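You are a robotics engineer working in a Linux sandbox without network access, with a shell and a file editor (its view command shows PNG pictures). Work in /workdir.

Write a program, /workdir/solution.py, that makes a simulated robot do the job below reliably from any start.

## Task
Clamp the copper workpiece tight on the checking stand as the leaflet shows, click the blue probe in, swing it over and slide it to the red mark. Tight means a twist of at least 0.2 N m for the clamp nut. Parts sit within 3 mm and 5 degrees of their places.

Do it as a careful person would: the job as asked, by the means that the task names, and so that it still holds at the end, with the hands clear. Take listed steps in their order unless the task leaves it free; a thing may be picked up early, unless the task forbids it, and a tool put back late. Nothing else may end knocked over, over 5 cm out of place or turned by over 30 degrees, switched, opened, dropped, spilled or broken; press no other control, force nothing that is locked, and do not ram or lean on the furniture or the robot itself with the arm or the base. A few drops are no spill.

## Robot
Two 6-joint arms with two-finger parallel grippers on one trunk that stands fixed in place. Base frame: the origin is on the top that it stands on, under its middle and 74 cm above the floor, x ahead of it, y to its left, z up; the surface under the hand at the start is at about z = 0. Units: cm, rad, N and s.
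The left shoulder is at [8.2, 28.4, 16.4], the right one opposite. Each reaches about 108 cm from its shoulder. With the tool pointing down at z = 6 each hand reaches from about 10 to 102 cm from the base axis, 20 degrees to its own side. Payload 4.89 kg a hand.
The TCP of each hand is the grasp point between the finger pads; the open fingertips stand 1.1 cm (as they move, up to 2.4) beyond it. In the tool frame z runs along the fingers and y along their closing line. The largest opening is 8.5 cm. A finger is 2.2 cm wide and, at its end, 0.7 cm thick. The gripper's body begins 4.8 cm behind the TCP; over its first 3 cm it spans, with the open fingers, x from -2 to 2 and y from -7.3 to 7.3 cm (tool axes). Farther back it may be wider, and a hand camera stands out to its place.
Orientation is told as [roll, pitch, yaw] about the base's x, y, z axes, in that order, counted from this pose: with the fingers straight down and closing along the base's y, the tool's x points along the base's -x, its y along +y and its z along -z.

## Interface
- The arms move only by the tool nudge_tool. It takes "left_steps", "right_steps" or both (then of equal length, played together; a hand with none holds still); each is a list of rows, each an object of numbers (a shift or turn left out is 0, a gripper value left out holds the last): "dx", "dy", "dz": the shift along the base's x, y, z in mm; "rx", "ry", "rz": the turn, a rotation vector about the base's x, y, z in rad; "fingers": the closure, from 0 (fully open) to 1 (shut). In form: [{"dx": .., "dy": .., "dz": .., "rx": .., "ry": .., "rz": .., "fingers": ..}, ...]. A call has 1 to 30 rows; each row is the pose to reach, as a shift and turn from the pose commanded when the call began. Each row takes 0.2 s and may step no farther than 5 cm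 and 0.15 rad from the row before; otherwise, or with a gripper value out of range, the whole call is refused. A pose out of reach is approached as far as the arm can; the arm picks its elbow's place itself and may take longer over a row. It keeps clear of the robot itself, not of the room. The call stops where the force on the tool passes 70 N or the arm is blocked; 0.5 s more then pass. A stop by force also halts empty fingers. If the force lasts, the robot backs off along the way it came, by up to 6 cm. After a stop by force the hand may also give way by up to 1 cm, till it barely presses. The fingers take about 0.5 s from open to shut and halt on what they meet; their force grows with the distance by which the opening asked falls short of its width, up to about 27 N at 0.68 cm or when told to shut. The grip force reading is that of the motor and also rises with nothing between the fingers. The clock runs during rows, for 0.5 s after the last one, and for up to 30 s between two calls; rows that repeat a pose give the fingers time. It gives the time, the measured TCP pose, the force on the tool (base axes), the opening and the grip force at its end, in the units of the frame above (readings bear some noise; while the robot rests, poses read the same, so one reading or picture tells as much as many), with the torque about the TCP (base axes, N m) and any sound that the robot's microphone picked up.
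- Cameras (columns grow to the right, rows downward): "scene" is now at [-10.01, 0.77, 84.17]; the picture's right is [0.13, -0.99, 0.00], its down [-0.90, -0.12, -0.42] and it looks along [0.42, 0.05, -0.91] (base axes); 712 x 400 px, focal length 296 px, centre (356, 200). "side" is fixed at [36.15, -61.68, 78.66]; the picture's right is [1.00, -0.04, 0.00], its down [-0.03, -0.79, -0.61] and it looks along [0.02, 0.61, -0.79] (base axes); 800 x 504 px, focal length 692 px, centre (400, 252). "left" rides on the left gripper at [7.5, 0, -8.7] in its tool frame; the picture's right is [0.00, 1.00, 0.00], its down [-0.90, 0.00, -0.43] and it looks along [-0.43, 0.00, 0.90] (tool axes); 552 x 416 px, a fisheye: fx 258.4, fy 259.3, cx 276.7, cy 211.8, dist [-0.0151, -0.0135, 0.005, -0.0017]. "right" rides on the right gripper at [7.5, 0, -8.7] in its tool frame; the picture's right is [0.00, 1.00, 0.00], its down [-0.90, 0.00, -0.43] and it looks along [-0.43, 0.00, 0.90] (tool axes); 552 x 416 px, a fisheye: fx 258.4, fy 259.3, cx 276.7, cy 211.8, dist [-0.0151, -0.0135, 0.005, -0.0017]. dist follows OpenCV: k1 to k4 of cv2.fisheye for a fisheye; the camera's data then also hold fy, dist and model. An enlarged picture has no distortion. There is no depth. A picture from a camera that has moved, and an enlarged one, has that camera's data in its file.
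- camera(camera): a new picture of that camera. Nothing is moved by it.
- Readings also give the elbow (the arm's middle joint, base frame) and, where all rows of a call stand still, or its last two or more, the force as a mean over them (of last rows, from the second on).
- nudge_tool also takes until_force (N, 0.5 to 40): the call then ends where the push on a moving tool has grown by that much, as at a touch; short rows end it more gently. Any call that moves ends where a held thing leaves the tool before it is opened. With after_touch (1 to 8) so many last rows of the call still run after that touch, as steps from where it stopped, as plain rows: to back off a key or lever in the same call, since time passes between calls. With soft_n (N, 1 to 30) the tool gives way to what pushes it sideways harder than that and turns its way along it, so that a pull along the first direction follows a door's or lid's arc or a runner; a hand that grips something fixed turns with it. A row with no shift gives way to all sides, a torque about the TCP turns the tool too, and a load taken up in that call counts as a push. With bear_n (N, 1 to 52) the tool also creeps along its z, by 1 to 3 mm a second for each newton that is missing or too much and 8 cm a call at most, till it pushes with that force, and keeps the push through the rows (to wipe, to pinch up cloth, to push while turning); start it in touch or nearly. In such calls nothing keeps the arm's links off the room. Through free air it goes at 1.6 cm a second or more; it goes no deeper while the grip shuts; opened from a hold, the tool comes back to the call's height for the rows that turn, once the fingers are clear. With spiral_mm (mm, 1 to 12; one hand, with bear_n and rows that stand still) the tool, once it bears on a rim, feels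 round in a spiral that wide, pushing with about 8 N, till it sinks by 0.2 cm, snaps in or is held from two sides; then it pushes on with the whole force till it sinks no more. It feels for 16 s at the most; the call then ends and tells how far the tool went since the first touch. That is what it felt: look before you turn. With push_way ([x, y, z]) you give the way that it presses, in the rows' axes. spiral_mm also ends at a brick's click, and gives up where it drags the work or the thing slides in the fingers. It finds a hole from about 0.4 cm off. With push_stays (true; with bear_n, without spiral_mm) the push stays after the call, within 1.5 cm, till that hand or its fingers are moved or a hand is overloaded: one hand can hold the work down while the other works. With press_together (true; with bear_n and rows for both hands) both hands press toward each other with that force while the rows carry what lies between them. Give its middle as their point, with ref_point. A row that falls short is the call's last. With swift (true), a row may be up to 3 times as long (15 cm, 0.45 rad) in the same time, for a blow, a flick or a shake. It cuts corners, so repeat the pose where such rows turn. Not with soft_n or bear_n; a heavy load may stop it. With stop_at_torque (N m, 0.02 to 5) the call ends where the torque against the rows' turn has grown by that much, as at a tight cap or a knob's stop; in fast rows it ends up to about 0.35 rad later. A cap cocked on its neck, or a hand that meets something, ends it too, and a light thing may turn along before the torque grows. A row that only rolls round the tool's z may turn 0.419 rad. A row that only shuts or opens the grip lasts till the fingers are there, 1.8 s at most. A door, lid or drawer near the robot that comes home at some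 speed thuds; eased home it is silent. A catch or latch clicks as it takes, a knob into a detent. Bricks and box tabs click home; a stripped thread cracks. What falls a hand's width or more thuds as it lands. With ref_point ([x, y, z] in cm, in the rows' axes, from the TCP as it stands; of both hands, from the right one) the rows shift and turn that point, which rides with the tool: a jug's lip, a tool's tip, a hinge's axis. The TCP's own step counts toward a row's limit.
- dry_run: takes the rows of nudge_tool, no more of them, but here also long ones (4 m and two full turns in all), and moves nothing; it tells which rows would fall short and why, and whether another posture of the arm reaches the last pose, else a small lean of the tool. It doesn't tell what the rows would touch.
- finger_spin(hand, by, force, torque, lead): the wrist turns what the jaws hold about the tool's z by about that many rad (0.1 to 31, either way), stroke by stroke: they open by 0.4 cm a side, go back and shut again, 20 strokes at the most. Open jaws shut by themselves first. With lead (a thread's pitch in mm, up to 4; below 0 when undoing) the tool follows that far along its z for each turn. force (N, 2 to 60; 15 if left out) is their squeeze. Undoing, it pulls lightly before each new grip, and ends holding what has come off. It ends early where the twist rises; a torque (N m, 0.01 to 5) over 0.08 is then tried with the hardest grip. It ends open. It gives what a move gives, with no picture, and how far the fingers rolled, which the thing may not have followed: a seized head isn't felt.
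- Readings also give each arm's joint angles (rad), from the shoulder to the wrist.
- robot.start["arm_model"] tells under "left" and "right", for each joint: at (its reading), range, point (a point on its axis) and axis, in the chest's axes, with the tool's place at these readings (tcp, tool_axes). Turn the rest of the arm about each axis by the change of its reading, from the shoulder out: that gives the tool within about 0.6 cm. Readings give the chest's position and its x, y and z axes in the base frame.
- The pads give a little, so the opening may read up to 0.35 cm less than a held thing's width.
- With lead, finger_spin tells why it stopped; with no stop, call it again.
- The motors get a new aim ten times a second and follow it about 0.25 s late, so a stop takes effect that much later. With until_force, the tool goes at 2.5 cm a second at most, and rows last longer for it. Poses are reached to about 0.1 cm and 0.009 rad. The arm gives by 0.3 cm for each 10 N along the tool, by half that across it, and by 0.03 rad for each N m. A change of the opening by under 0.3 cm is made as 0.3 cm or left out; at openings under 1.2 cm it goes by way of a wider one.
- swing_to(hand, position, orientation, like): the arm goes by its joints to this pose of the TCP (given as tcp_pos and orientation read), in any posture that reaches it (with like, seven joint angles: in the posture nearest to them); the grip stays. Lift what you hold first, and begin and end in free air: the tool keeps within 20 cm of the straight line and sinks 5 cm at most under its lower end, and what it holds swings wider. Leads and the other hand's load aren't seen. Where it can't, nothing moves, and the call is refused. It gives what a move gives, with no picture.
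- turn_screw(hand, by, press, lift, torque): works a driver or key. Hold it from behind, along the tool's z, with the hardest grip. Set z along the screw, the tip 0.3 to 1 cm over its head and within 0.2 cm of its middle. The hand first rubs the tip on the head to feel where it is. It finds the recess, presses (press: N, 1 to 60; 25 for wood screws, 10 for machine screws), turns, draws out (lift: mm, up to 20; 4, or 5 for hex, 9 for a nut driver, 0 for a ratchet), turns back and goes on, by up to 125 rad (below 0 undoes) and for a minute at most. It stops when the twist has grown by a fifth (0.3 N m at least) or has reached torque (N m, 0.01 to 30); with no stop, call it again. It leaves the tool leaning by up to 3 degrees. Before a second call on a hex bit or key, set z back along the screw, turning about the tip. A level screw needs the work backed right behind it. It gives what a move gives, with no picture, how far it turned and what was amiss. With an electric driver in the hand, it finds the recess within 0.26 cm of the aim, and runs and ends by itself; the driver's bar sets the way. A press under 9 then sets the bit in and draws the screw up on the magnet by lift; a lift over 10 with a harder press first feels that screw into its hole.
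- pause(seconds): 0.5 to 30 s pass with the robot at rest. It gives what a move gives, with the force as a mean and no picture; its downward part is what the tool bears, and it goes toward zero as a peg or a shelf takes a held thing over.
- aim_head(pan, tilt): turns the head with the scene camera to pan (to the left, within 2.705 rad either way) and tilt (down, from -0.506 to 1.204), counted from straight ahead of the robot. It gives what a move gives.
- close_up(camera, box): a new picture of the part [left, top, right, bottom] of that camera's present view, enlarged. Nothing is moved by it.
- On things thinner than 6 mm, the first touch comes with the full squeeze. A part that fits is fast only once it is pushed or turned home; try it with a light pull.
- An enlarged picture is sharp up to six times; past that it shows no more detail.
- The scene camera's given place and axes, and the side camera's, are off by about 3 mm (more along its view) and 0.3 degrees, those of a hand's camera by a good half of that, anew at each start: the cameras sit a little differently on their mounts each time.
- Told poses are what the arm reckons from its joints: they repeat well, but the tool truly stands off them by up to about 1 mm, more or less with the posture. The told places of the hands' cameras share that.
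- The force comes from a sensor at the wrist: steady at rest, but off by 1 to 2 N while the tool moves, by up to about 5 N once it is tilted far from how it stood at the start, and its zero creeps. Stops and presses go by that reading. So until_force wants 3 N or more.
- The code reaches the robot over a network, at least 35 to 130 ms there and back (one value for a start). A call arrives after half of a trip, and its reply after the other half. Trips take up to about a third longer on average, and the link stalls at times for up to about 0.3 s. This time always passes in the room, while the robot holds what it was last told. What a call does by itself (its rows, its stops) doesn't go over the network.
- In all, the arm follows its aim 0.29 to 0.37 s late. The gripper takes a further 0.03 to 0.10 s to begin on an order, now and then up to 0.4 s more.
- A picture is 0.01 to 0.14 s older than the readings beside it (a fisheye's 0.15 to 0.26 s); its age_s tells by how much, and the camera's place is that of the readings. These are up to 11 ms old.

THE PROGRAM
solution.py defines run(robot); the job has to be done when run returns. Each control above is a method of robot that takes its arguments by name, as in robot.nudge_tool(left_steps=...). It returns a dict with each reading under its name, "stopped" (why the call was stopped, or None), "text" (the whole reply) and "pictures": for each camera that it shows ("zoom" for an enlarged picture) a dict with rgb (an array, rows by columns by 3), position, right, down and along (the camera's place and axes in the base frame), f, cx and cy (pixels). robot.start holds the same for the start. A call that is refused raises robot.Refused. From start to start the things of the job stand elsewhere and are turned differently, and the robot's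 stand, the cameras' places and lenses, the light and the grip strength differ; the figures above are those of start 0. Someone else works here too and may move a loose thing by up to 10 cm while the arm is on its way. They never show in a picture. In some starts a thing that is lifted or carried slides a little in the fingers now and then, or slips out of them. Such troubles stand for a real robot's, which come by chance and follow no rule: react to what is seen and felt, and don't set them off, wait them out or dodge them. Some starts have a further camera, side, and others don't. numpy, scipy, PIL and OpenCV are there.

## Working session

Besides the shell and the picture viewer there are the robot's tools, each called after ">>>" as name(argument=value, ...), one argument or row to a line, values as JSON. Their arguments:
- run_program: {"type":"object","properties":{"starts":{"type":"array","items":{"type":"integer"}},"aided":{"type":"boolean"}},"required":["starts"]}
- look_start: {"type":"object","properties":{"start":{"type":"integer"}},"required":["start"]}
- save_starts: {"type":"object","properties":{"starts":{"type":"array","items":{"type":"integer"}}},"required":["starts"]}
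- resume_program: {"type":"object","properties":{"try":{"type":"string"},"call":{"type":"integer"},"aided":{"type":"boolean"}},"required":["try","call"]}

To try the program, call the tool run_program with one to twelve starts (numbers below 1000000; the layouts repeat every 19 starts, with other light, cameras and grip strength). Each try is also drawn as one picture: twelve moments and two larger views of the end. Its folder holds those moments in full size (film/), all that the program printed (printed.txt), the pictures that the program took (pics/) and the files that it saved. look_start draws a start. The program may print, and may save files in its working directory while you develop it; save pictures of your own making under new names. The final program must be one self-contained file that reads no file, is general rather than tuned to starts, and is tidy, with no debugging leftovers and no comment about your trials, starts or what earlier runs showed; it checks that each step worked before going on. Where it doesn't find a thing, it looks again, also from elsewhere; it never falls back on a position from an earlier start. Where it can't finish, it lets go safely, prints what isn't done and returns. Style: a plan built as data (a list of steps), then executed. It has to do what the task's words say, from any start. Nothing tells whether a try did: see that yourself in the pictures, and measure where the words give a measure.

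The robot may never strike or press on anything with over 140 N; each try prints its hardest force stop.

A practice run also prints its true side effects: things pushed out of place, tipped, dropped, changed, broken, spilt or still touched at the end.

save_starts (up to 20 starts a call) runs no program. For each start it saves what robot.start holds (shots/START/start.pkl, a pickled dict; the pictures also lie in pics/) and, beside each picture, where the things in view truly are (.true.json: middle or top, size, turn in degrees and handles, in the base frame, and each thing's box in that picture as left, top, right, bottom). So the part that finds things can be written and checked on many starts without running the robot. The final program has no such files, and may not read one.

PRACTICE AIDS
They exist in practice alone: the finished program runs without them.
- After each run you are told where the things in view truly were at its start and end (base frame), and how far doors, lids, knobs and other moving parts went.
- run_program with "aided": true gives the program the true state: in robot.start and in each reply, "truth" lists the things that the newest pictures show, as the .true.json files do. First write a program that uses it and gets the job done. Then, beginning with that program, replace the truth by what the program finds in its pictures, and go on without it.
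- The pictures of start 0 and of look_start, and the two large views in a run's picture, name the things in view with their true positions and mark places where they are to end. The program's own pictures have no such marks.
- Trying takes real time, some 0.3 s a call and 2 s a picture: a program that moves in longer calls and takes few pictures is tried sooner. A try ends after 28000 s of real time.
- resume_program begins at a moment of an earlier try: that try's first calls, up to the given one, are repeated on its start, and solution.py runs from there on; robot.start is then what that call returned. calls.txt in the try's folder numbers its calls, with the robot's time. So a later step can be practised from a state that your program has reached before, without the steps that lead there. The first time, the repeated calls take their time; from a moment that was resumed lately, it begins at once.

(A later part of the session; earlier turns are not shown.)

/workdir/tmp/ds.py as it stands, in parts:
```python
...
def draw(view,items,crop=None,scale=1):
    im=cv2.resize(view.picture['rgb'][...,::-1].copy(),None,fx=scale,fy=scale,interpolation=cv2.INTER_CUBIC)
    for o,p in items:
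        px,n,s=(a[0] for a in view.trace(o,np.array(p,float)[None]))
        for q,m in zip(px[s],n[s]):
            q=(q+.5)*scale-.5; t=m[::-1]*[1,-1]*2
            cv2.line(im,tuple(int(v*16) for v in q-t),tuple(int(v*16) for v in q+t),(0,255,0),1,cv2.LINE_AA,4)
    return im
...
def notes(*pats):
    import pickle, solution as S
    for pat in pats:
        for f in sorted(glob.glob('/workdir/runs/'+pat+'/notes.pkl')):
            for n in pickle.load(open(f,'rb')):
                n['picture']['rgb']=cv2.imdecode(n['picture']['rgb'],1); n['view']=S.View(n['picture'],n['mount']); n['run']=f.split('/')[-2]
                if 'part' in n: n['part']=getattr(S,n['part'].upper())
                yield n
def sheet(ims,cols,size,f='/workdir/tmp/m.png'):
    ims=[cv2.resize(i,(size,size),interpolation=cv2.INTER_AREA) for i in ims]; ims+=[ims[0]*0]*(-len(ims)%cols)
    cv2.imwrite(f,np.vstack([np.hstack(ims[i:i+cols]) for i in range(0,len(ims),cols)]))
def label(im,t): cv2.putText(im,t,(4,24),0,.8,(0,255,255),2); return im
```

```bash
cd /workdir; cat src/70_job.py src/90_plan.py src/95_dev.py; cat tmp/build.sh
```

```text
# ----------------------------------------------------------------- the job

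@dataclass
class Seat:
    """Where a part goes on the stand, and how it goes in."""
    part: Part
    spot: tuple     # its middle once it is in, in the stand's axes
    entry: float    # how far it goes in after it first meets its counterpart
    push: float     # N
    yaw: float = 0.0


class Job(Worker):

    def get_bearings(self):
        """Find the stand and the leaflet, and gauge each camera on the stand."""
        for hand in self.hands:
            hand.follow([at_height(hand.pose, max(hand.pose[2], 42))])
        for hand in self.hands:
            hand.follow([pose_of(np.multiply(LOOKOUT, (1, hand.side, 1)))])
        overview, = head_views(self.robot, np.zeros(6), [OVERVIEW])
        self.bench.find_fixtures(overview)
        self.bench.swing = self.bench.find_swing_arm(overview)[1][3] - self.bench.stand[3]
        for hand in self.hands_for(self.bench.stand):
            self.gauge_hand(hand)

        def sighting(mount):
            overview.correct(mount)
            return [(overview, STAND, self.bench.stand)]

        self.head_mount = fit(sighting, np.zeros(6), [0.3, 0.3, 0.5] + [0.005] * 3, (0.35, 0.2, 0.15))
        overview.correct(self.head_mount)
        self.bench.swing = self.bench.find_swing_arm(overview)[1][3] - self.bench.stand[3]
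        log("bearings", self.bench.stand, self.bench.leaflet, np.degrees(self.bench.swing))  #DEV

    def gauge_hand(self, hand):
        """Views of the stand from several sides tell its pose and the camera's mount."""
        stand, views = self.bench.stand, []
        for yaw, z in ((0, 26), (1.5, 17.5), (0, 17.5), (-1.5, 17.5)):
            if self.travel(hand, pose_of(point_on(stand, (-5.5, 0, z)), yaw * hand.side)):
                views.append(hand.look(point_on(stand, (-3.5, 0, PLATE_TOP)), 11))

        def sightings(values):
            for view in views:
                view.correct(values[5:])
            return [(view, STAND, values[:5]) for view in views]

        if len(views) < 3:
            raise Trouble(f"the {hand.name} hand cannot look at the stand")
        values = fit(sightings, [*stand, *hand.mount], [0.5, 0.5, 0, 0.02, 0, 0.2, 0.2, 0.25] + [0.004] * 3,
                     (0.3, 0.2, 0.12, 0.07, 0.04))
        scores = [view.score(outline, pose, 0.04)[0] for view, outline, pose in sightings(values)]
        log("gauge", hand.name, values[:5], values[5:8], 1000 * values[8:], np.array(scores))  #DEV
        if min(scores) < 0.5:
            raise Trouble(f"the {hand.name} camera does not show the stand clearly")
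        self.bench.stand = hand.stand = values[:5]
        hand.mount = values[5:]

    def bring(self, part, seat_of, height):
        """Fetch a part and hold it at this height over its seat, with a straight grip.

        Returns the hand and its pose for the part in the seat.
        """
        for _ in range(4):
            hand = self.pick_up(part)
            if hand.hold.is_straight() or part is PROBE:
                yaw = self.carry_over(hand, seat_of(hand), height, self.bench.solids())
                if yaw is not None:
                    self.measure_hold(hand)
                    if hand.hold.is_straight() or part is PROBE:
                        return hand, yaw
            self.set_down(hand)
        raise Trouble(f"the {part.name} cannot be held straight over its place")

    def insert(self, hand, home, entry, push):
        """Lower the held part in, feeling for the way if it catches."""
        hand.settle(shifted(home, (entry + 0.5) * UP))
        hand.wait()
        free_force = hand.force
        hand.feel(shifted(home, -0.3 * UP), 4.0, 0.15)
        log("touch", hand.pose - home, hand.force - free_force, bool(hand.stopped))  #DEV
        hand.press(push)
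        log("press", hand.pose - home, hand.force - free_force, bool(hand.stopped))  #DEV
        if hand.pose[2] - home[2] > 0.5:
            hand.press(push, spiral_mm=4)
            log("spiral", hand.pose - home, hand.force - free_force, hand.stopped, hand.text[-300:])  #DEV
        hand.ease(free_force)
        hand.check_grip()
        if hand.pose[2] - home[2] > 0.5:
            raise Trouble(f"the {hand.hold.part.name} does not go in")

    def seated(self, hand, part, seat):
        """Whether the hand's camera shows the part in its seat."""
        view = hand.look(seat[:3], max(part.half) + 2)
        score, pose = polished(view, part.outline, seat, [0.05, 0.05, 0.3, 0.02 * part.has_heading(seat), 0], 0.1)
        log("seated", part.name, score, pose - seat)  #DEV
        note("seated", view, part=part.name, hand=hand.pose, pose=seat)  #DEV
        return score > 0.75 * part.match and np.linalg.norm(pose[:3] - seat[:3]) < 0.25

    def fit_part(self, seat):
        def seat_of(hand):
            return moved(hand.stand, seat.spot) + [0, 0, 0, seat.yaw, 0]

        hand, yaw = self.bring(seat.part, seat_of, seat.entry + 2)
        self.insert(hand, hand.hold.hand_pose(seat_of(hand), yaw), seat.entry, seat.push)
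        self.let_go(hand)
        if not self.seated(hand, seat.part, seat_of(hand)):
            raise Trouble(f"the {seat.part.name} is not in its place")
        self.bench.note_fitted(seat.part, seat_of(hand))

    def screw_on(self, seat):
        def seat_of(hand):
            return moved(hand.stand, seat.spot)

        hand, yaw = self.bring(NUT, lambda hand: shifted(seat_of(hand), seat.entry * UP), 2)
        home = hand.hold.hand_pose(seat_of(hand), yaw)
        self.insert(hand, shifted(home, seat.entry * UP), 0, seat.push)
        hand.hold = None
        for _ in range(6):
            twist = hand.spin(12, 0.1)
            log("spin", twist, hand.pose - home, hand.force)  #DEV
            if twist:
                break
        self.withdraw(hand)
        if not self.seated(hand, NUT, seat_of(hand)):
            raise Trouble("the nut has not run down the stud")
        self.bench.note_fitted(NUT, seat_of(hand))

    def tighten(self, needed):
        """Turn the nut, gripped by all its height, till the twist is well over that."""
        nut = next(pose for part, pose in self.bench.fitted if part is NUT)
        hand = min(self.hands, key=lambda hand: np.linalg.norm(hand.pose[:3] - nut[:3]))
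        grips = with_yaws((nut[:3] + (finger_reach(2.6) - 0.68) * UP)[None], around(1.6, 0.2))
        hand.open_to(3.6)
        index = self.approach(hand, grips, backed(grips, 3), 0, 3.6, self.bench.solids(but=nut))
        if index is None or hand.feel(grips[index]) > 0.3:
            raise Trouble("the fingers do not get round the nut")
        twists = []
        for _ in range(8):
            twists.append(hand.spin(3, 1.5 * needed))
            log("tighten", twists[-1], hand.pose, hand.force)  #DEV
            if twists[-1] >= 1.4 * needed:
                break
        self.withdraw(hand)
        if max(twists) < needed:
            raise Trouble(f"the nut took a twist of only {max(twists):.2f} N m")

    def watch_swing_arm(self, hand):
        """Read the arm's angle and the slide's travel with a hand's camera."""
        bench = self.bench
        view = hand.look(point_on(bench.arm_frame(), (-7, 0, SCALE_TOP)), 9)
        score, frame, travel = bench.find_swing_arm(view)
        log("swing arm", score, frame - bench.arm_frame(0), np.degrees(frame[3] - bench.stand[3]), travel)  #DEV
        note("swing", view, hand=hand.pose, frame=frame, travel=travel)  #DEV
        if score < 0.45:
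            raise Trouble("the swing arm is not to be seen clearly")
        bench.set_swing(frame[3] - bench.stand[3], travel)
        return view, frame

    def click_in(self, seat):
        bench = self.bench
        hand, yaw = self.bring(PROBE, lambda _: moved(bench.slide_frame(), seat.spot), seat.entry + 3)
        _, frame = self.watch_swing_arm(hand)
        socket = moved(frame, np.subtract(seat.spot, (bench.travel, 0, 0)))
        home = hand.hold.hand_pose(socket, yaw)
        self.insert(hand, home, seat.entry, 8)
        free_force, clicked = hand.force, False
        for push in (seat.push, seat.push + 4):
            hand.press(push)
            log("click", push, hand.pose - home, hand.force, hand.text[-200:])  #DEV
            clicked = "snap" in hand.text
            if clicked:
                break
        hand.ease(free_force)
        self.let_go(hand)
        if not self.seated(hand, PROBE, socket) or not clicked:
            raise Trouble("the probe has not clicked in")
        bench.note_fitted(PROBE, socket)

    def swing_home(self):
        bench = self.bench

        def at_knob(swing, flip=0.0):
            return moved(bench.arm_frame(swing), (*KNOB, KNOB_TOP + 0.8)) + [0, 0, 0, flip, 0]

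        for hand in self.hands_for(at_knob(bench.swing)):
            hand.open_to(2.4)
            over = backed(at_knob(bench.swing), 6)
            if self.travel(hand, over, *(at_knob(swing) for swing in np.linspace(bench.swing, 0, 4))):
                break
        else:
            raise Trouble("no hand can swing the arm")
        self.watch_swing_arm(hand)
        hand.settle(backed(at_knob(bench.swing), 3))
        hand.wait()
        free_force = hand.force
        if hand.feel(at_knob(bench.swing)) > 0.3:
            raise Trouble("the fingers do not get round the knob")
        arc = [*np.arange(bench.swing, 0.05, -0.035), *np.arange(0.05, -0.1, -0.01)]
        hand.play(np.array([at_knob(swing) for swing in arc]), until_force=7)
        log("swung", hand.pose - at_knob(0), hand.force - free_force, bool(hand.stopped))  #DEV
        hand.ease(free_force)
        bench.set_swing(np.clip(hand.pose[3] - bench.stand[3], 0, None), bench.travel)
        self.let_go(hand)
        self.watch_swing_arm(hand)
        if abs(bench.swing) > 0.03:
            raise Trouble("the arm has not swung all the way")

    def way_to_mark(self, hand):
        """How far outward the slide has to go for its pointer to meet the red mark."""
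        view, frame = self.watch_swing_arm(hand)
        places = {}
        for colour in ("red", "yellow"):
            pixels = np.argwhere(view.colour(colour))[:, ::-1]
            along, across, _ = ((view.on_level(pixels, SCALE_TOP) - frame[:3]) @ axes_of(frame)).T
            places[colour] = along[(along > -13) & (along < -5) & (across > -2.3) & (across < -1.0)]
        log("mark", *((len(v), np.median(v)) for v in places.values()))  #DEV
        if len(places["red"]) < 10:
            raise Trouble("the red mark is not to be seen")
        return SOCKET[0] - self.bench.travel - np.median(places["red"])

    def slide_to_mark(self):
        bench = self.bench

        def at_probe():
            return moved(bench.slide_frame(), (*SOCKET, 14.5)) + [0, 0, 0, QUARTER, 0]

        for hand in self.hands_for(at_probe() - [0, 20, 0, 0, 0]):
            hand.open_to(4.0)
            if self.travel(hand, backed(at_probe(), 5.5), at_probe()):
                break
        else:
            raise Trouble("no hand can reach the probe")
        for _ in range(4):
            way = self.way_to_mark(hand)
            if abs(way) < 0.1:
                return
            hand.settle(backed(at_probe(), 4.5))
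            hand.wait()
            free_force = hand.force
            if hand.feel(at_probe()) > 0.3:
                raise Trouble("the fingers do not get round the probe")
            hand.shut()
            bench.set_swing(bench.swing, bench.travel + way)
            hand.feel(at_probe(), 12, 0.2)
            hand.settle(at_probe())
            log("slid", hand.pose - at_probe(), hand.force - free_force)  #DEV
            hand.open_to(4.0)
            self.withdraw(hand, 5.5)
        raise Trouble("the pointer does not stay at the red mark")

    def clear_hands(self):
        for hand in sorted(self.hands, key=lambda hand: hand.pose[2]):
            self.park(hand, LOOKOUT)

    def recover(self):
        """After a step has gone wrong: empty the hands safely and draw them back."""
        for hand in self.hands:
            hand.wait()
            if hand.hold and hand.width < 0.4:
                hand.hold = None
                self.bench.last_seen = hand.pose[:3] * [1, 1, 0]
                self.surveyed = False
            if hand.pose[2] < 25:
                if hand.hold:
                    hand.follow([shifted(hand.pose, 3 * UP)], 1.0)
                    self.set_down(hand)
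                else:
                    hand.follow([backed(hand.pose, STANDOFF)], 2.0)


# ---------------------------------------------------------------- the plan

PLAN = [
    ("find the checking stand", Job.get_bearings),
    ("put in the first pin", Job.fit_part, Seat(PIN, (*HOLES[0], 2.1), entry=1.4, push=12)),
    ("put in the second pin", Job.fit_part, Seat(PIN, (*HOLES[1], 2.1), entry=1.4, push=12)),
    ("lay the workpiece on the pins", Job.fit_part,
     Seat(WORKPIECE, (*np.mean(HOLES, 0), 2.8), entry=2.3, push=12, yaw=-QUARTER)),
    ("put the washer on the stud", Job.fit_part, Seat(WASHER, (*STUD, 3.4), entry=1.1, push=5)),
    ("screw the nut on", Job.screw_on, Seat(NUT, (*STUD, 4.35), entry=0.68, push=5)),
    ("tighten the nut", Job.tighten, 0.2),
    ("click the probe in", Job.click_in, Seat(PROBE, (*SOCKET, 9.8), entry=5.0, push=23)),
    ("swing the probe over", Job.swing_home),
    ("slide the probe to the red mark", Job.slide_to_mark),
    ("clear the hands", Job.clear_hands),
]
ATTEMPTS = 6


def attempt(job, title, action, *arguments):
    """Carry out one step, trying again after a mishap; tells whether it is done."""
    for _ in range(ATTEMPTS):
        try:
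            action(job, *arguments)
            print(f"Done: {title}.")
            return True
        except (Trouble, job.robot.Refused) as trouble:
            print(f"Setback while trying to {title}: {trouble}.")
        try:
            job.recover()
        except (Trouble, job.robot.Refused) as trouble:
            print(f"Setback while clearing the hands: {trouble}.")
    return False


def run(robot):
    job = Job(robot)
    dev_start(job)  #DEV
    for number, step in enumerate(PLAN):
        if not attempt(job, *step):
            print("Not done:", "; ".join(title for title, *_ in PLAN[number:]) + ".")
            return
    print("The job is done.")
#DEVFILE
np.set_printoptions(suppress=True, linewidth=200, precision=2)
_J = []
def dev_start(job):
    import time
    _J[:] = [job, time.time(), 0]
    r = job.robot
    class Counting:
        def __getattr__(self, k):
            v = getattr(r, k)
            if not callable(v) or k == "Refused": return v
            def call(**kw):
                _J[2] += 1
                out = v(**kw)
                if "clock" in out: _J[3:] = [out["clock"]]
                if out.get("stopped") and "as much as was asked" not in str(out["stopped"]) and k != "finger_spin": log("STOP", k, out["stopped"])
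                if "heard" in out["text"]: log("HEARD", k, [l for l in out["text"].split("\n") if "heard" in l])
                return out
            return call
    job.robot = Counting()
    for h in job.hands: h.robot = job.robot
def log(*a):
    if _J: print("[%d %.0f]" % (_J[2], (_J[3:] or [0])[0]), *(round(float(v), 2) if isinstance(v, (float, np.floating)) else v for v in a))
_N = []
def note(kind, view, **data):
    import pickle
    if not _J: return
    pic = dict(view.picture); pic["rgb"] = cv2.imencode(".png", np.asarray(pic["rgb"], np.uint8))[1]
    _N.append(dict(kind=kind, call=_J[2], picture=pic, mount=view.mount, stand=_J[0].bench.stand, **data))
    pickle.dump(_N, open("notes.pkl", "wb"))
cd /workdir
if [ "$1" = final ]; then cat $(grep -L DEVFILE src/*.py) | grep -v '#DEV' > solution.py; else cat src/*.py > solution.py; fi
python3 -c "import solution"
```

View /workdir/start0/pics/000_side.png

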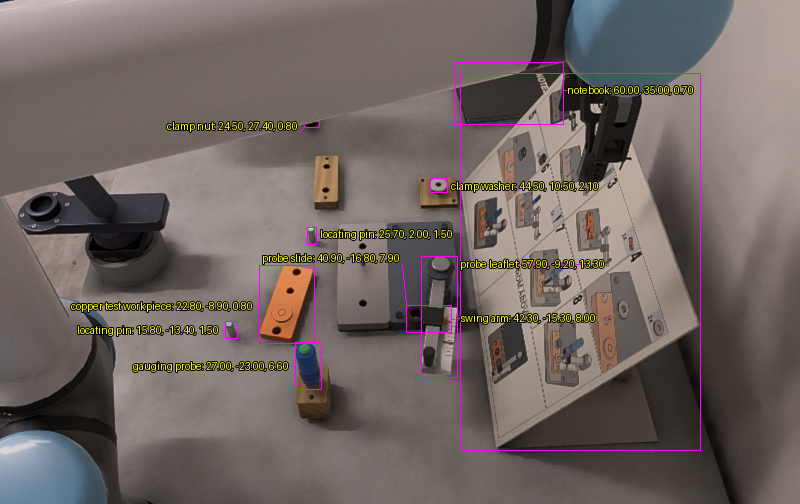

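```bash
cd /workdir; ls runs | tail -20; ls runs/029_start3; tail -60 runs/029_start3/printed.txt | cut -c1-260; cat tmp/ds.py
```

```text
023_start0
024_start0
025_start0
026_start19
026_start25
027_start20
027_start21
027_start23
027_start26
027_start27
027_start28
027_start29
027_start30
027_start32
027_start34
027_start35
027_start37
028_start1
029_start2
029_start3
calls.txt
film
film.png
notes.pkl
pics
printed.txt
solution.py
[434 730] swing arm 0.79 [-0.17 -0.07  0.   -0.    0.  ] -0.01 2.7
[434 730] mark (59, np.float64(-10.03665489693594)) (319, np.float64(-9.893262912693206))
[447 745] slid [ 0.01 -0.01  0.07 -0.   -0.  ] [ 2.9 -0.8  7.4]
[451 749] swing arm 0.79 [-0.17 -0.08  0.   -0.    0.  ] -0.03 2.63
[451 749] mark (68, np.float64(-10.024746043796013)) (324, np.float64(-9.839874610594304))
[464 765] slid [-0.03 -0.01 -0.01  0.    0.  ] [ 1.2 -0.2  0.2]
Setback while trying to slide the probe to the red mark: the pointer does not stay at the red mark.
[474 775] swing arm 0.79 [-0.13 -0.07  0.    0.01  0.  ] 0.38 2.67
[474 775] mark (65, np.float64(-10.033872062690138)) (333, np.float64(-9.851929624503844))
[484 788] slid [ 0.01  0.01 -0.02  0.    0.  ] [2.6 0.  0.6]
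[488 792] swing arm 0.81 [-0.14 -0.07  0.    0.01  0.  ] 0.47 2.62
[488 792] mark (78, np.float64(-10.029790037137865)) (326, np.float64(-9.812465102507225))
[501 807] slid [-0.02 -0.01  0.01 -0.    0.01] [ 1.5 -0.2  0.5]
[505 810] swing arm 0.8 [-0.17 -0.07  0.    0.01  0.  ] 0.72 2.63
[505 810] mark (81, np.float64(-10.01797175620876)) (321, np.float64(-9.833167140677784))
[518 826] slid [-0.06  0.   -0.01 -0.01 -0.  ] [ 0.1  0.5 -0.4]
[522 829] swing arm 0.8 [-0.13 -0.08  0.    0.01  0.  ] 0.83 2.63
[522 829] mark (77, np.float64(-10.026665830552917)) (334, np.float64(-9.842387803392985))
[535 845] slid [-0.02 -0.01 -0.07  0.    0.  ] [1.  0.2 0.4]
Setback while trying to slide the probe to the red mark: the pointer does not stay at the red mark.
[545 855] swing arm 0.79 [-0.12 -0.08  0.    0.02  0.  ] 1.06 2.65
[545 855] mark (67, np.float64(-10.013712886194716)) (326, np.float64(-9.867673928711762))
[558 870] slid [-0.04  0.02  0.01 -0.   -0.  ] [ 2.1 -1.5  1.8]
[562 874] swing arm 0.83 [-0.16 -0.07  0.    0.02  0.  ] 0.97 2.58
[562 874] mark (80, np.float64(-10.029787210836815)) (328, np.float64(-9.775230105260013))
[572 887] slid [ 0.03  0.03 -0.03 -0.   -0.  ] [-2.3  0.3 -0.5]
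[576 890] swing arm 0.79 [-0.12 -0.07  0.    0.02  0.  ] 0.98 2.67
[576 890] mark (62, np.float64(-10.038239398399362)) (328, np.float64(-9.85988744385698))
[589 906] slid [-0.01 -0.04  0.   -0.   -0.  ] [ 2.2 -1.1 -0.3]
[593 910] swing arm 0.79 [-0.12 -0.06  0.    0.03  0.  ] 1.47 2.63
[593 910] mark (75, np.float64(-10.043860618269008)) (334, np.float64(-9.825189558431074))
[606 925] slid [-0.02  0.01  0.    0.    0.  ] [3.  0.7 0.4]
Setback while trying to slide the probe to the red mark: the pointer does not stay at the red mark.
[616 935] swing arm 0.77 [-0.12 -0.05  0.    0.03  0.  ] 1.62 2.66
[616 935] mark (65, np.float64(-10.036710562020794)) (331, np.float64(-9.855380914200655))
[629 950] slid [-0.01  0.   -0.01  0.    0.01] [0.3 0.8 0. ]
[633 954] swing arm 0.77 [-0.14 -0.08  0.    0.03  0.  ] 1.73 2.67
[633 954] mark (62, np.float64(-10.024697134503803)) (328, np.float64(-9.876585669740203))
[643 967] slid [-0.02 -0.02  0.01  0.   -0.  ] [3.1 1.3 0.2]
[647 970] swing arm 0.81 [-0.12 -0.08  0.    0.04  0.  ] 2.13 2.61
[647 970] mark (72, np.float64(-10.03935256522272)) (338, np.float64(-9.81917932692193))
[660 986] slid [-0.01 -0.03  0.04 -0.01 -0.  ] [ 2.  -1.7  5. ]
[664 990] swing arm 0.79 [-0.14 -0.06  0.    0.04  0.  ] 2.08 2.67
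[664 990] mark (71, np.float64(-10.02997039530637)) (321, np.float64(-9.84626462590485))
[677 1006] slid [0.02 0.05 0.01 0.   0.  ] [-0.9 -1.   0.4]
Setback while trying to slide the probe to the red mark: the pointer does not stay at the red mark.
[687 1016] swing arm 0.79 [-0.12 -0.08  0.    0.04  0.  ] 2.14 2.69
[687 1016] mark (65, np.float64(-10.023619364313758)) (346, np.float64(-9.878802499367353))
[700 1032] slid [-0.02 -0.03  0.01 -0.   -0.  ] [ 2.  -0.4  0.2]
[704 1035] swing arm 0.81 [-0.14 -0.09  0.    0.04  0.  ] 2.2 2.7
[704 1035] mark (53, np.float64(-10.034993393995125)) (332, np.float64(-9.923295351120402))
[717 1051] slid [-0.02 -0.    0.05  0.    0.  ] [ 0.9 -1.3 -0.6]
[721 1054] swing arm 0.8 [-0.14 -0.05  0.    0.04  0.  ] 2.16 2.69
[721 1054] mark (61, np.float64(-10.041681448255597)) (326, np.float64(-9.898825298200641))
[732 1068] slid [ 0.02 -0.01  0.08 -0.   -0.  ] [ 2.4  0.1 11.5]
[736 1072] swing arm 0.85 [-0.16 -0.11  0.    0.04  0.  ] 2.16 2.58
[736 1072] mark (76, np.float64(-10.023458536749644)) (326, np.float64(-9.782959323813554))
[749 1087] slid [-0.01 -0.01 -0.05 -0.    0.  ] [-0.8  0.1  0.9]
Setback while trying to slide the probe to the red mark: the pointer does not stay at the red mark.
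Not done: slide the probe to the red mark; clear the hands.
import glob,json,cv2,numpy as np
def load(f):
    j=json.load(open(f[:-4]+'.json')); p={k:(np.array(v) if isinstance(v,list) else v) for k,v in j.items()}
    p['rgb']=cv2.imread(f)[...,::-1].copy(); p['file']=f; return p
def dataset():
    for d in sorted(glob.glob('/workdir/runs/02[67]_start*')):
        P=[load(f) for f in sorted(glob.glob(d+'/pics/*zoom.png'))]
        T=json.load(open(d+'/truth.json'))
        w=[t for t in T if t['name']=='clamp washer'][0]['centre']
        stand=np.array([w[0]-11.5,w[1]-16.0,0,0,0])
        hand=P[7:]
        cal=[i for i in range(len(hand)) if hand[i]['position'][2]>34]
        yield dict(dir=d,n=int(d.split('start')[1]),truth=T,stand=stand,over=P[0],tiles=P[1:7],
           cal={'left':hand[cal[0]:cal[0]+4],'right':hand[cal[1]:cal[1]+4]},
           parts={'left':hand[cal[0]+4:cal[1]],'right':hand[cal[1]+5:]},swing=hand[cal[1]+4])
def draw(view,items,crop=None,scale=1):
    im=cv2.resize(view.picture['rgb'][...,::-1].copy(),None,fx=scale,fy=scale,interpolation=cv2.INTER_CUBIC)
    for o,p in items:
        px,n,s=(a[0] for a in view.trace(o,np.array(p,float)[None]))
        for q,m in zip(px[s],n[s]):
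            q=(q+.5)*scale-.5; t=m[::-1]*[1,-1]*2
            cv2.line(im,tuple(int(v*16) for v in q-t),tuple(int(v*16) for v in q+t),(0,255,0),1,cv2.LINE_AA,4)
    return im
def rect(view,pose,x0,x1,y0,y1,z,res=.02,gridstep=1):
    import solution as S
    ys=np.arange(y1,y0,-res); xs=np.arange(x1,x0,-res)
    L=np.stack(np.broadcast_arrays(xs[:,None],ys[None],z),-1)
    im=view.sample(view.rgb,view.project(S.point_on(pose,L)))[...,::-1].clip(0,255).astype(np.uint8).copy()
    for x in np.arange(np.ceil(x0),x1,gridstep):
        r=int(round((x1-x)/res)); im[r:r+1,::6]=(0,255,255); cv2.putText(im,'%g'%x,(0,r),0,.4,(0,255,255))
    for y in np.arange(np.ceil(y0),y1,gridstep):
        c=int(round((y1-y)/res)); im[::6,c:c+1]=(0,255,255); cv2.putText(im,'%g'%y,(c,12),0,.4,(0,255,255))
    return im
def notes(*pats):
    import pickle, solution as S
    for pat in pats:
        for f in sorted(glob.glob('/workdir/runs/'+pat+'/notes.pkl')):
            for n in pickle.load(open(f,'rb')):
                n['picture']['rgb']=cv2.imdecode(n['picture']['rgb'],1); n['view']=S.View(n['picture'],n['mount']); n['run']=f.split('/')[-2]
                if 'part' in n: n['part']=getattr(S,n['part'].upper())
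                yield n
def sheet(ims,cols,size,f='/workdir/tmp/m.png'):
    ims=[cv2.resize(i,(size,size),interpolation=cv2.INTER_AREA) for i in ims]; ims+=[ims[0]*0]*(-len(ims)%cols)
    cv2.imwrite(f,np.vstack([np.hstack(ims[i:i+cols]) for i in range(0,len(ims),cols)]))
def label(im,t): cv2.putText(im,t,(4,24),0,.8,(0,255,255),2); return im
```

```bash
cd /workdir; grep -n "" runs/029_start3/printed.txt | sed -n '1,200p' | grep -v "approach\|examine" | cut -c1-230 | sed -n '1,75p'; grep -n "slid \[\|mark\|swing arm\|swung" runs/029_start2/printed.txt | cut -c1-200
```

```text
1:[26 36] gauge right [41.27 -5.    0.    0.    0.  ] [0.08 0.17 0.22] [2.57 1.68 1.82] [0.86 0.79 0.85 0.88]
2:[46 66] gauge left [41.38 -4.91  0.    0.    0.  ] [0.01 0.02 0.05] [-0.01  3.5   2.07] [0.86 0.82 0.81 0.77]
3:[46 66] bearings [41.38 -4.91  0.    0.    0.  ] [51.35 -6.43  0.   -0.02  0.  ] 80.15
4:Done: find the checking stand.
5:[61 78] survey workpiece [(0.78, [33.6, 27.7, 0.8, -0.1, 0.0])] probe [(0.98, [27.3, -23.1, 6.6, 0.0, 0.0])] nut [(1.07, [23.8, 3.5, 0.8, 0.0, 0.0])] washer [(1.09, [44.6, 10.5, 2.1, 0.0, 0.0])] pin [(0.78, [35.7, 9.6, 1.5, 0.0,
8:[77 112] gripped [35.72  9.71  4.27 -0.01 -0.  ] [-0.04  0.05 -0.01 -0.01 -0.  ] 0.99 [ 0.2 -0.1  0.4]
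9:[80 115] hold pin [ 0.04 -0.   -2.77  0.    0.  ] firm 0.7 [ 0.05  0.07 -0.    0.   -0.  ] slid 0.59 [0.26 0.05 0.24 0.   0.39] 0.99
11:[85 121] hold pin [ 0.09  0.07 -2.77  0.    0.  ] firm 0.69 [-0.01 -0.01 -0.    0.    0.  ] slid 0.59 [-0.06 -0.   -0.05  0.    0.06] 0.99
12:[91 130] touch [ 0.03  0.02 -0.02  0.    0.  ] [-0.3  0.3  0.6] True
13:[92 132] press [ 0.05  0.01 -0.03  0.    0.  ] [-1.9  0.2 11.8] False
14:[99 139] seated pin 0.43 [-0.   -0.04 -0.03  0.    0.  ]
15:Done: put in the first pin.
18:[117 168] gripped [ 20.51 -13.63   4.3   -0.    -0.01] [-0.01 -0.06  0.02 -0.   -0.01] 0.99 [-0.2  0.5  0.3]
19:[120 171] hold pin [-0.01  0.   -2.8   0.    0.01] firm 0.66 [ 0.05  0.06 -0.    0.    0.  ] slid 0.45 [ 1.19 -0.    0.88  0.   -0.3 ] 0.99
21:[126 179] hold pin [ 0.04  0.06 -2.8   0.    0.01] firm 0.79 [-0.05 -0.07  0.    0.   -0.  ] slid 0.4 [ 1.18 -0.02  0.55  0.   -0.39] 0.99
22:[132 188] touch [-0.02  0.02 -0.03 -0.    0.  ] [-0.1 -0.3  1. ] True
23:[133 190] press [-0.    0.05 -0.04 -0.    0.  ] [-2.  -2.5 14.1] False
24:[139 196] seated pin 0.56 [-0.    0.02 -0.05  0.    0.  ]
25:Done: put in the second pin.
28:[156 224] gripped [33.58 27.83  2.42 -0.11 -0.  ] [-0.06  0.01 -0.08  0.   -0.  ] 4.35 [-0.2  0.2  0.3]
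29:[159 226] hold workpiece [ 0.05 -0.   -1.62  0.    0.  ] firm 0.68 [ 0.05  0.07 -0.02  0.    0.01] slid 0.67 [ 0.09  0.05 -0.12  0.   -0.  ] 4.35
31:[165 235] hold workpiece [ 0.1   0.07 -1.64  0.    0.01] firm 0.67 [-0.1   0.03 -0.01  0.    0.01] slid 0.68 [-0.01  0.01 -0.24  0.   -0.02] 4.35
32:[171 242] touch [ 0.06 -0.03  2.1  -0.    0.  ] [ 0.2 -1.6  0.3] True
33:[172 245] press [ 0.08 -0.06 -0.01 -0.    0.  ] [-0.2 -2.7 10.6] False
34:[178 250] seated workpiece 0.81 [ 0.04  0.04 -0.06 -0.    0.  ]
35:Done: lay the workpiece on the pins.
38:[192 270] gripped [44.64 10.64  4.27 -0.39  0.  ] [-0.01  0.05  0.01  0.01  0.  ] 2.58 [ 0.  -0.2  0.2]
39:[195 273] hold washer [ 0.03 -0.   -2.17  0.   -0.  ] firm 0.64 [ 0.1   0.08 -0.    0.    0.  ] slid 0.61 [-0.23  0.03  0.47  0.    0.07] 2.58
41:[200 279] hold washer [ 0.13  0.08 -2.17  0.   -0.  ] firm 0.72 [-0.07  0.06 -0.01  0.    0.  ] slid 0.7 [ 0.04  0.07 -0.18  0.   -0.01] 2.58
42:[206 288] touch [ 0.07 -0.07  0.01  0.   -0.  ] [ 0.  -0.1  0.6] True
43:[207 290] press [ 0.07 -0.06  0.01  0.   -0.01] [ 2.2 -2.4  3.9] False
44:[214 297] seated washer 0.94 [0.02 0.04 0.1  0.   0.  ]
45:Done: put the washer on the stud.
48:[227 315] gripped [23.91  3.56  2.64 -1.4  -0.01] [-0.01  0.01 -0.04  0.   -0.01] 2.58 [-0.1  0.1  0.6]
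49:[230 318] hold nut [-0.    0.   -1.89  0.    0.01] firm 0.5 [ 0.02  0.13 -0.01  0.    0.  ] slid 0.41 [-1.04  0.04  1.15  0.   -0.13] 2.58
51:[235 322] hold nut [ 0.02  0.13 -1.9   0.    0.01] firm 0.64 [ 0.01  0.02 -0.02  0.    0.  ] slid 0.49 [-0.02  0.01  0.07  0.   -0.51] 2.58
52:[241 329] touch [ 0.09 -0.02 -0.02  0.   -0.  ] [ 0.1 -0.2  0.6] True
53:[242 332] press [ 0.09 -0.02 -0.02  0.   -0.  ] [ 2.2 -2.3  4.4] False
54:[245 384] spin text ['fingers rolled: 12.008', 'strokes: 6']
55:[245 384] spin 0.0 [ 0.14 -0.09  0.34  0.56 -0.01] [-0.3  0.4  0. ]
56:[246 425] spin text ['fingers rolled: 12.008', 'strokes: 5']
57:[246 425] spin 0.0 [ 0.11 -0.04  0.06 -2.01  0.02] [0.  0.2 0.1]
58:[247 481] spin text ['fingers rolled: 9.46', 'strokes: 6', 'stopped: the twist at the wrist rose to the torque asked for']
59:[247 481] spin 0.1 [ 0.13 -0.07 -0.17  0.87  0.01] [0.  0.1 0.4]
60:[250 483] seated nut 0.9 [-0.    0.03  0.05  0.    0.  ]
61:Done: screw the nut on.
63:[256 502] spin text ['fingers rolled: 0.157', 'strokes: 2', 'stopped: the twist at the wrist rose to the torque asked for']
64:[256 502] tighten 0.3 [33.07 -3.86  6.02 -1.73 -0.  ] [-0.2  0.5  0.7]
65:Done: tighten the nut.
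68:[274 530] gripped [ 27.14 -22.98  11.93   0.    -0.01] [ 0.03 -0.01  0.04  0.   -0.01] 2.28 [0.1 0.  0.8]
69:[277 534] hold probe [-0.05  0.   -5.33  0.    0.01] firm 0.57 [0.04 0.02 0.04 0.   0.01] slid 0.47 [ 1.75  0.03 -1.18  0.   -0.08] 2.28
71:[282 539] hold probe [-0.02  0.02 -5.29  0.    0.01] firm 0.61 [-0.05  0.02  0.02  0.   -0.  ] slid 0.51 [ 1.68  0.02 -1.28  0.   -0.08] 2.28
72:[284 541] swing arm 0.93 [-0.14 -0.07  0.    1.39  0.  ] 79.93 -0.01
73:[291 555] touch [ 0.03 -0.01  0.12  0.    0.  ] [0.5 0.7 1.5] True
74:[292 557] press [0.05 0.01 0.11 0.   0.  ] [-0.7 -0.2  8.9] False
75:[295 561] HEARD nudge_tool ['heard: snap']
76:[295 561] click 23 [ 0.07  0.03 -0.02  0.    0.01] [-1.3 -1.6 20.7] turn about the tool's z of: [2.618, -3.316]
77:chest position: [-0.01, 0.01, 16.41]
78:chest axes: [[1.0, 0.0, 0.0003], [0.0, 1.0, -0.0001], [-0.0003, 0.0001, 1.0]]
79:head pan, tilt: [-0.002, 1.1]
80:heard: snap
81:[302 567] seated probe 0.98 [0.02 0.   0.01 0.   0.  ]
82:Done: click the probe in.
83:[307 574] swing arm 0.89 [-0.17 -0.06  0.    1.39  0.  ] 79.36 4.29
84:[316 594] swung [ 0.05  0.45 -0.03 -0.05  0.  ] [-0.3 -3.1  1. ] True
85:[321 599] swing arm 0.88 [-0.11 -0.04  0.   -0.    0.  ] -0.08 0.25
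86:Done: swing the probe over.
87:[326 605] swing arm 0.77 [-0.13 -0.06  0.   -0.    0.  ] -0.06 0.01
88:[326 605] mark (130, np.float64(-9.967906843195449)) (331, np.float64(-7.207281561520267))
89:[339 623] HEARD nudge_tool ['heard: pop']
90:[339 623] slid [0.03 0.03 0.21 0.01 0.  ] [-0.5 -4.9 -1.4]
91:[343 627] swing arm 0.82 [-0.13 -0.07  0.   -0.    0.  ] -0.01 2.59
92:[343 627] mark (81, np.float64(-10.036199090247004)) (322, np.float64(-9.82213534269449))
93:[356 643] slid [-0.06 -0.03  0.01  0.   -0.  ] [ 1.2 -3.2  0.3]
94:[360 646] swing arm 0.78 [-0.13 -0.08  0.   -0.    0.  ] -0.04 2.67
84:[280 705] swing arm 0.91 [0.06 0.02 0.   1.39 0.  ] 79.79 -0.01
95:[303 739] swing arm 0.94 [0.04 0.02 0.   1.38 0.  ] 79.27 -0.27
96:[312 760] swung [ 0.01  0.57 -0.01 -0.07  0.  ] [ 0.4 -3.   1.7] True
97:[317 765] swing arm 0.88 [ 0.05  0.03  0.   -0.    0.  ] -0.18 0.3
99:[322 772] swing arm 0.79 [ 0.02  0.01  0.   -0.    0.  ] -0.17 0.04
100:[322 772] mark (146, np.float64(-9.96627846349453)) (343, np.float64(-7.241173475556211))
101:[335 790] slid [-0.01  0.01  0.03 -0.    0.  ] [ 1.5 -0.5  5.5]
102:[339 794] swing arm 0.87 [ 0.02  0.03  0.   -0.    0.  ] -0.07 2.86
103:[339 794] mark (65, np.float64(-9.996338626600524)) (322, np.float64(-10.063631242739055))
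104:Done: slide the probe to the red mark.
```

```bash
cd /workdir; sed -n '395,430p' runs/029_start3/calls.txt | cut -c1-220; ls runs/029_start3/pics | tail -40 | head -20; ls tmp
```

```text
395 687.0 s nudge_tool
396 687.9 s nudge_tool
397 688.2 s dry_run
398 690.0 s nudge_tool
399 691.1 s pause
400 691.1 s close_up
401 692.4 s nudge_tool
402 693.3 s nudge_tool
403 694.2 s nudge_tool
404 695.1 s nudge_tool
405 696.1 s pause
406 699.8 s nudge_tool
407 700.9 s nudge_tool
408 702.0 s pause
409 703.1 s nudge_tool
410 704.1 s nudge_tool
411 705.0 s nudge_tool
412 705.8 s nudge_tool
413 706.7 s nudge_tool
414 708.2 s nudge_tool
415 709.5 s nudge_tool
416 710.6 s pause
417 710.6 s close_up
418 712.0 s nudge_tool
419 712.9 s nudge_tool
420 713.8 s nudge_tool
421 714.7 s nudge_tool
422 715.7 s pause
423 719.4 s nudge_tool
424 720.9 s nudge_tool
425 722.0 s pause
426 722.8 s nudge_tool
427 723.7 s nudge_tool
428 724.6 s nudge_tool
429 725.5 s nudge_tool
430 726.4 s nudge_tool
444_zoom.json
444_zoom.png
462_zoom.json
462_zoom.png
479_zoom.json
479_zoom.png
497_zoom.json
497_zoom.png
520_zoom.json
520_zoom.png
535_zoom.json
535_zoom.png
552_zoom.json
552_zoom.png
570_zoom.json
570_zoom.png
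593_zoom.json
593_zoom.png
611_zoom.json
611_zoom.png
build.sh
calib.py
collect.py
dims.py
ds.py
e1.py
e10.py
e2.py
e3.py
e4.py
e5.py
e6.py
e7.py
e8.py
e9.py
g1.py
lib0.py
m.png
m2.png
mont.py
mounts.pkl
ov.py
ov0.png
ov1.png
ov2.png
ov3.png
t_bench.py
t_false.py
t_hold.py
t_mast.py
t_parts.py
t_prof.py
t_survey.py
t_swing.py
t_wood.py
tri.py
```

```bash
cd /workdir; sh tmp/build.sh; cat > tmp/v1.py <<'E'
import sys; sys.path[:0]=['/workdir','/workdir/tmp']
from ds import *; import solution as S
ims=[]
for r in ('029_start2','029_start3'):
    L=[n for n in notes(r) if n['kind']=='swing']
    for n in (L[0],L[1],L[2],L[3],L[4])[:5]:
        ims.append(label(draw(n['view'],[(S.SWING_ARM,n['frame'])]),'%s %d'%(r,n['call'])))
sheet(ims[:1]+ims[1:2]+ims[2:5]+ims[9:],3,520)
E
python3 tmp/v1.py
```

```text
(no output)
```

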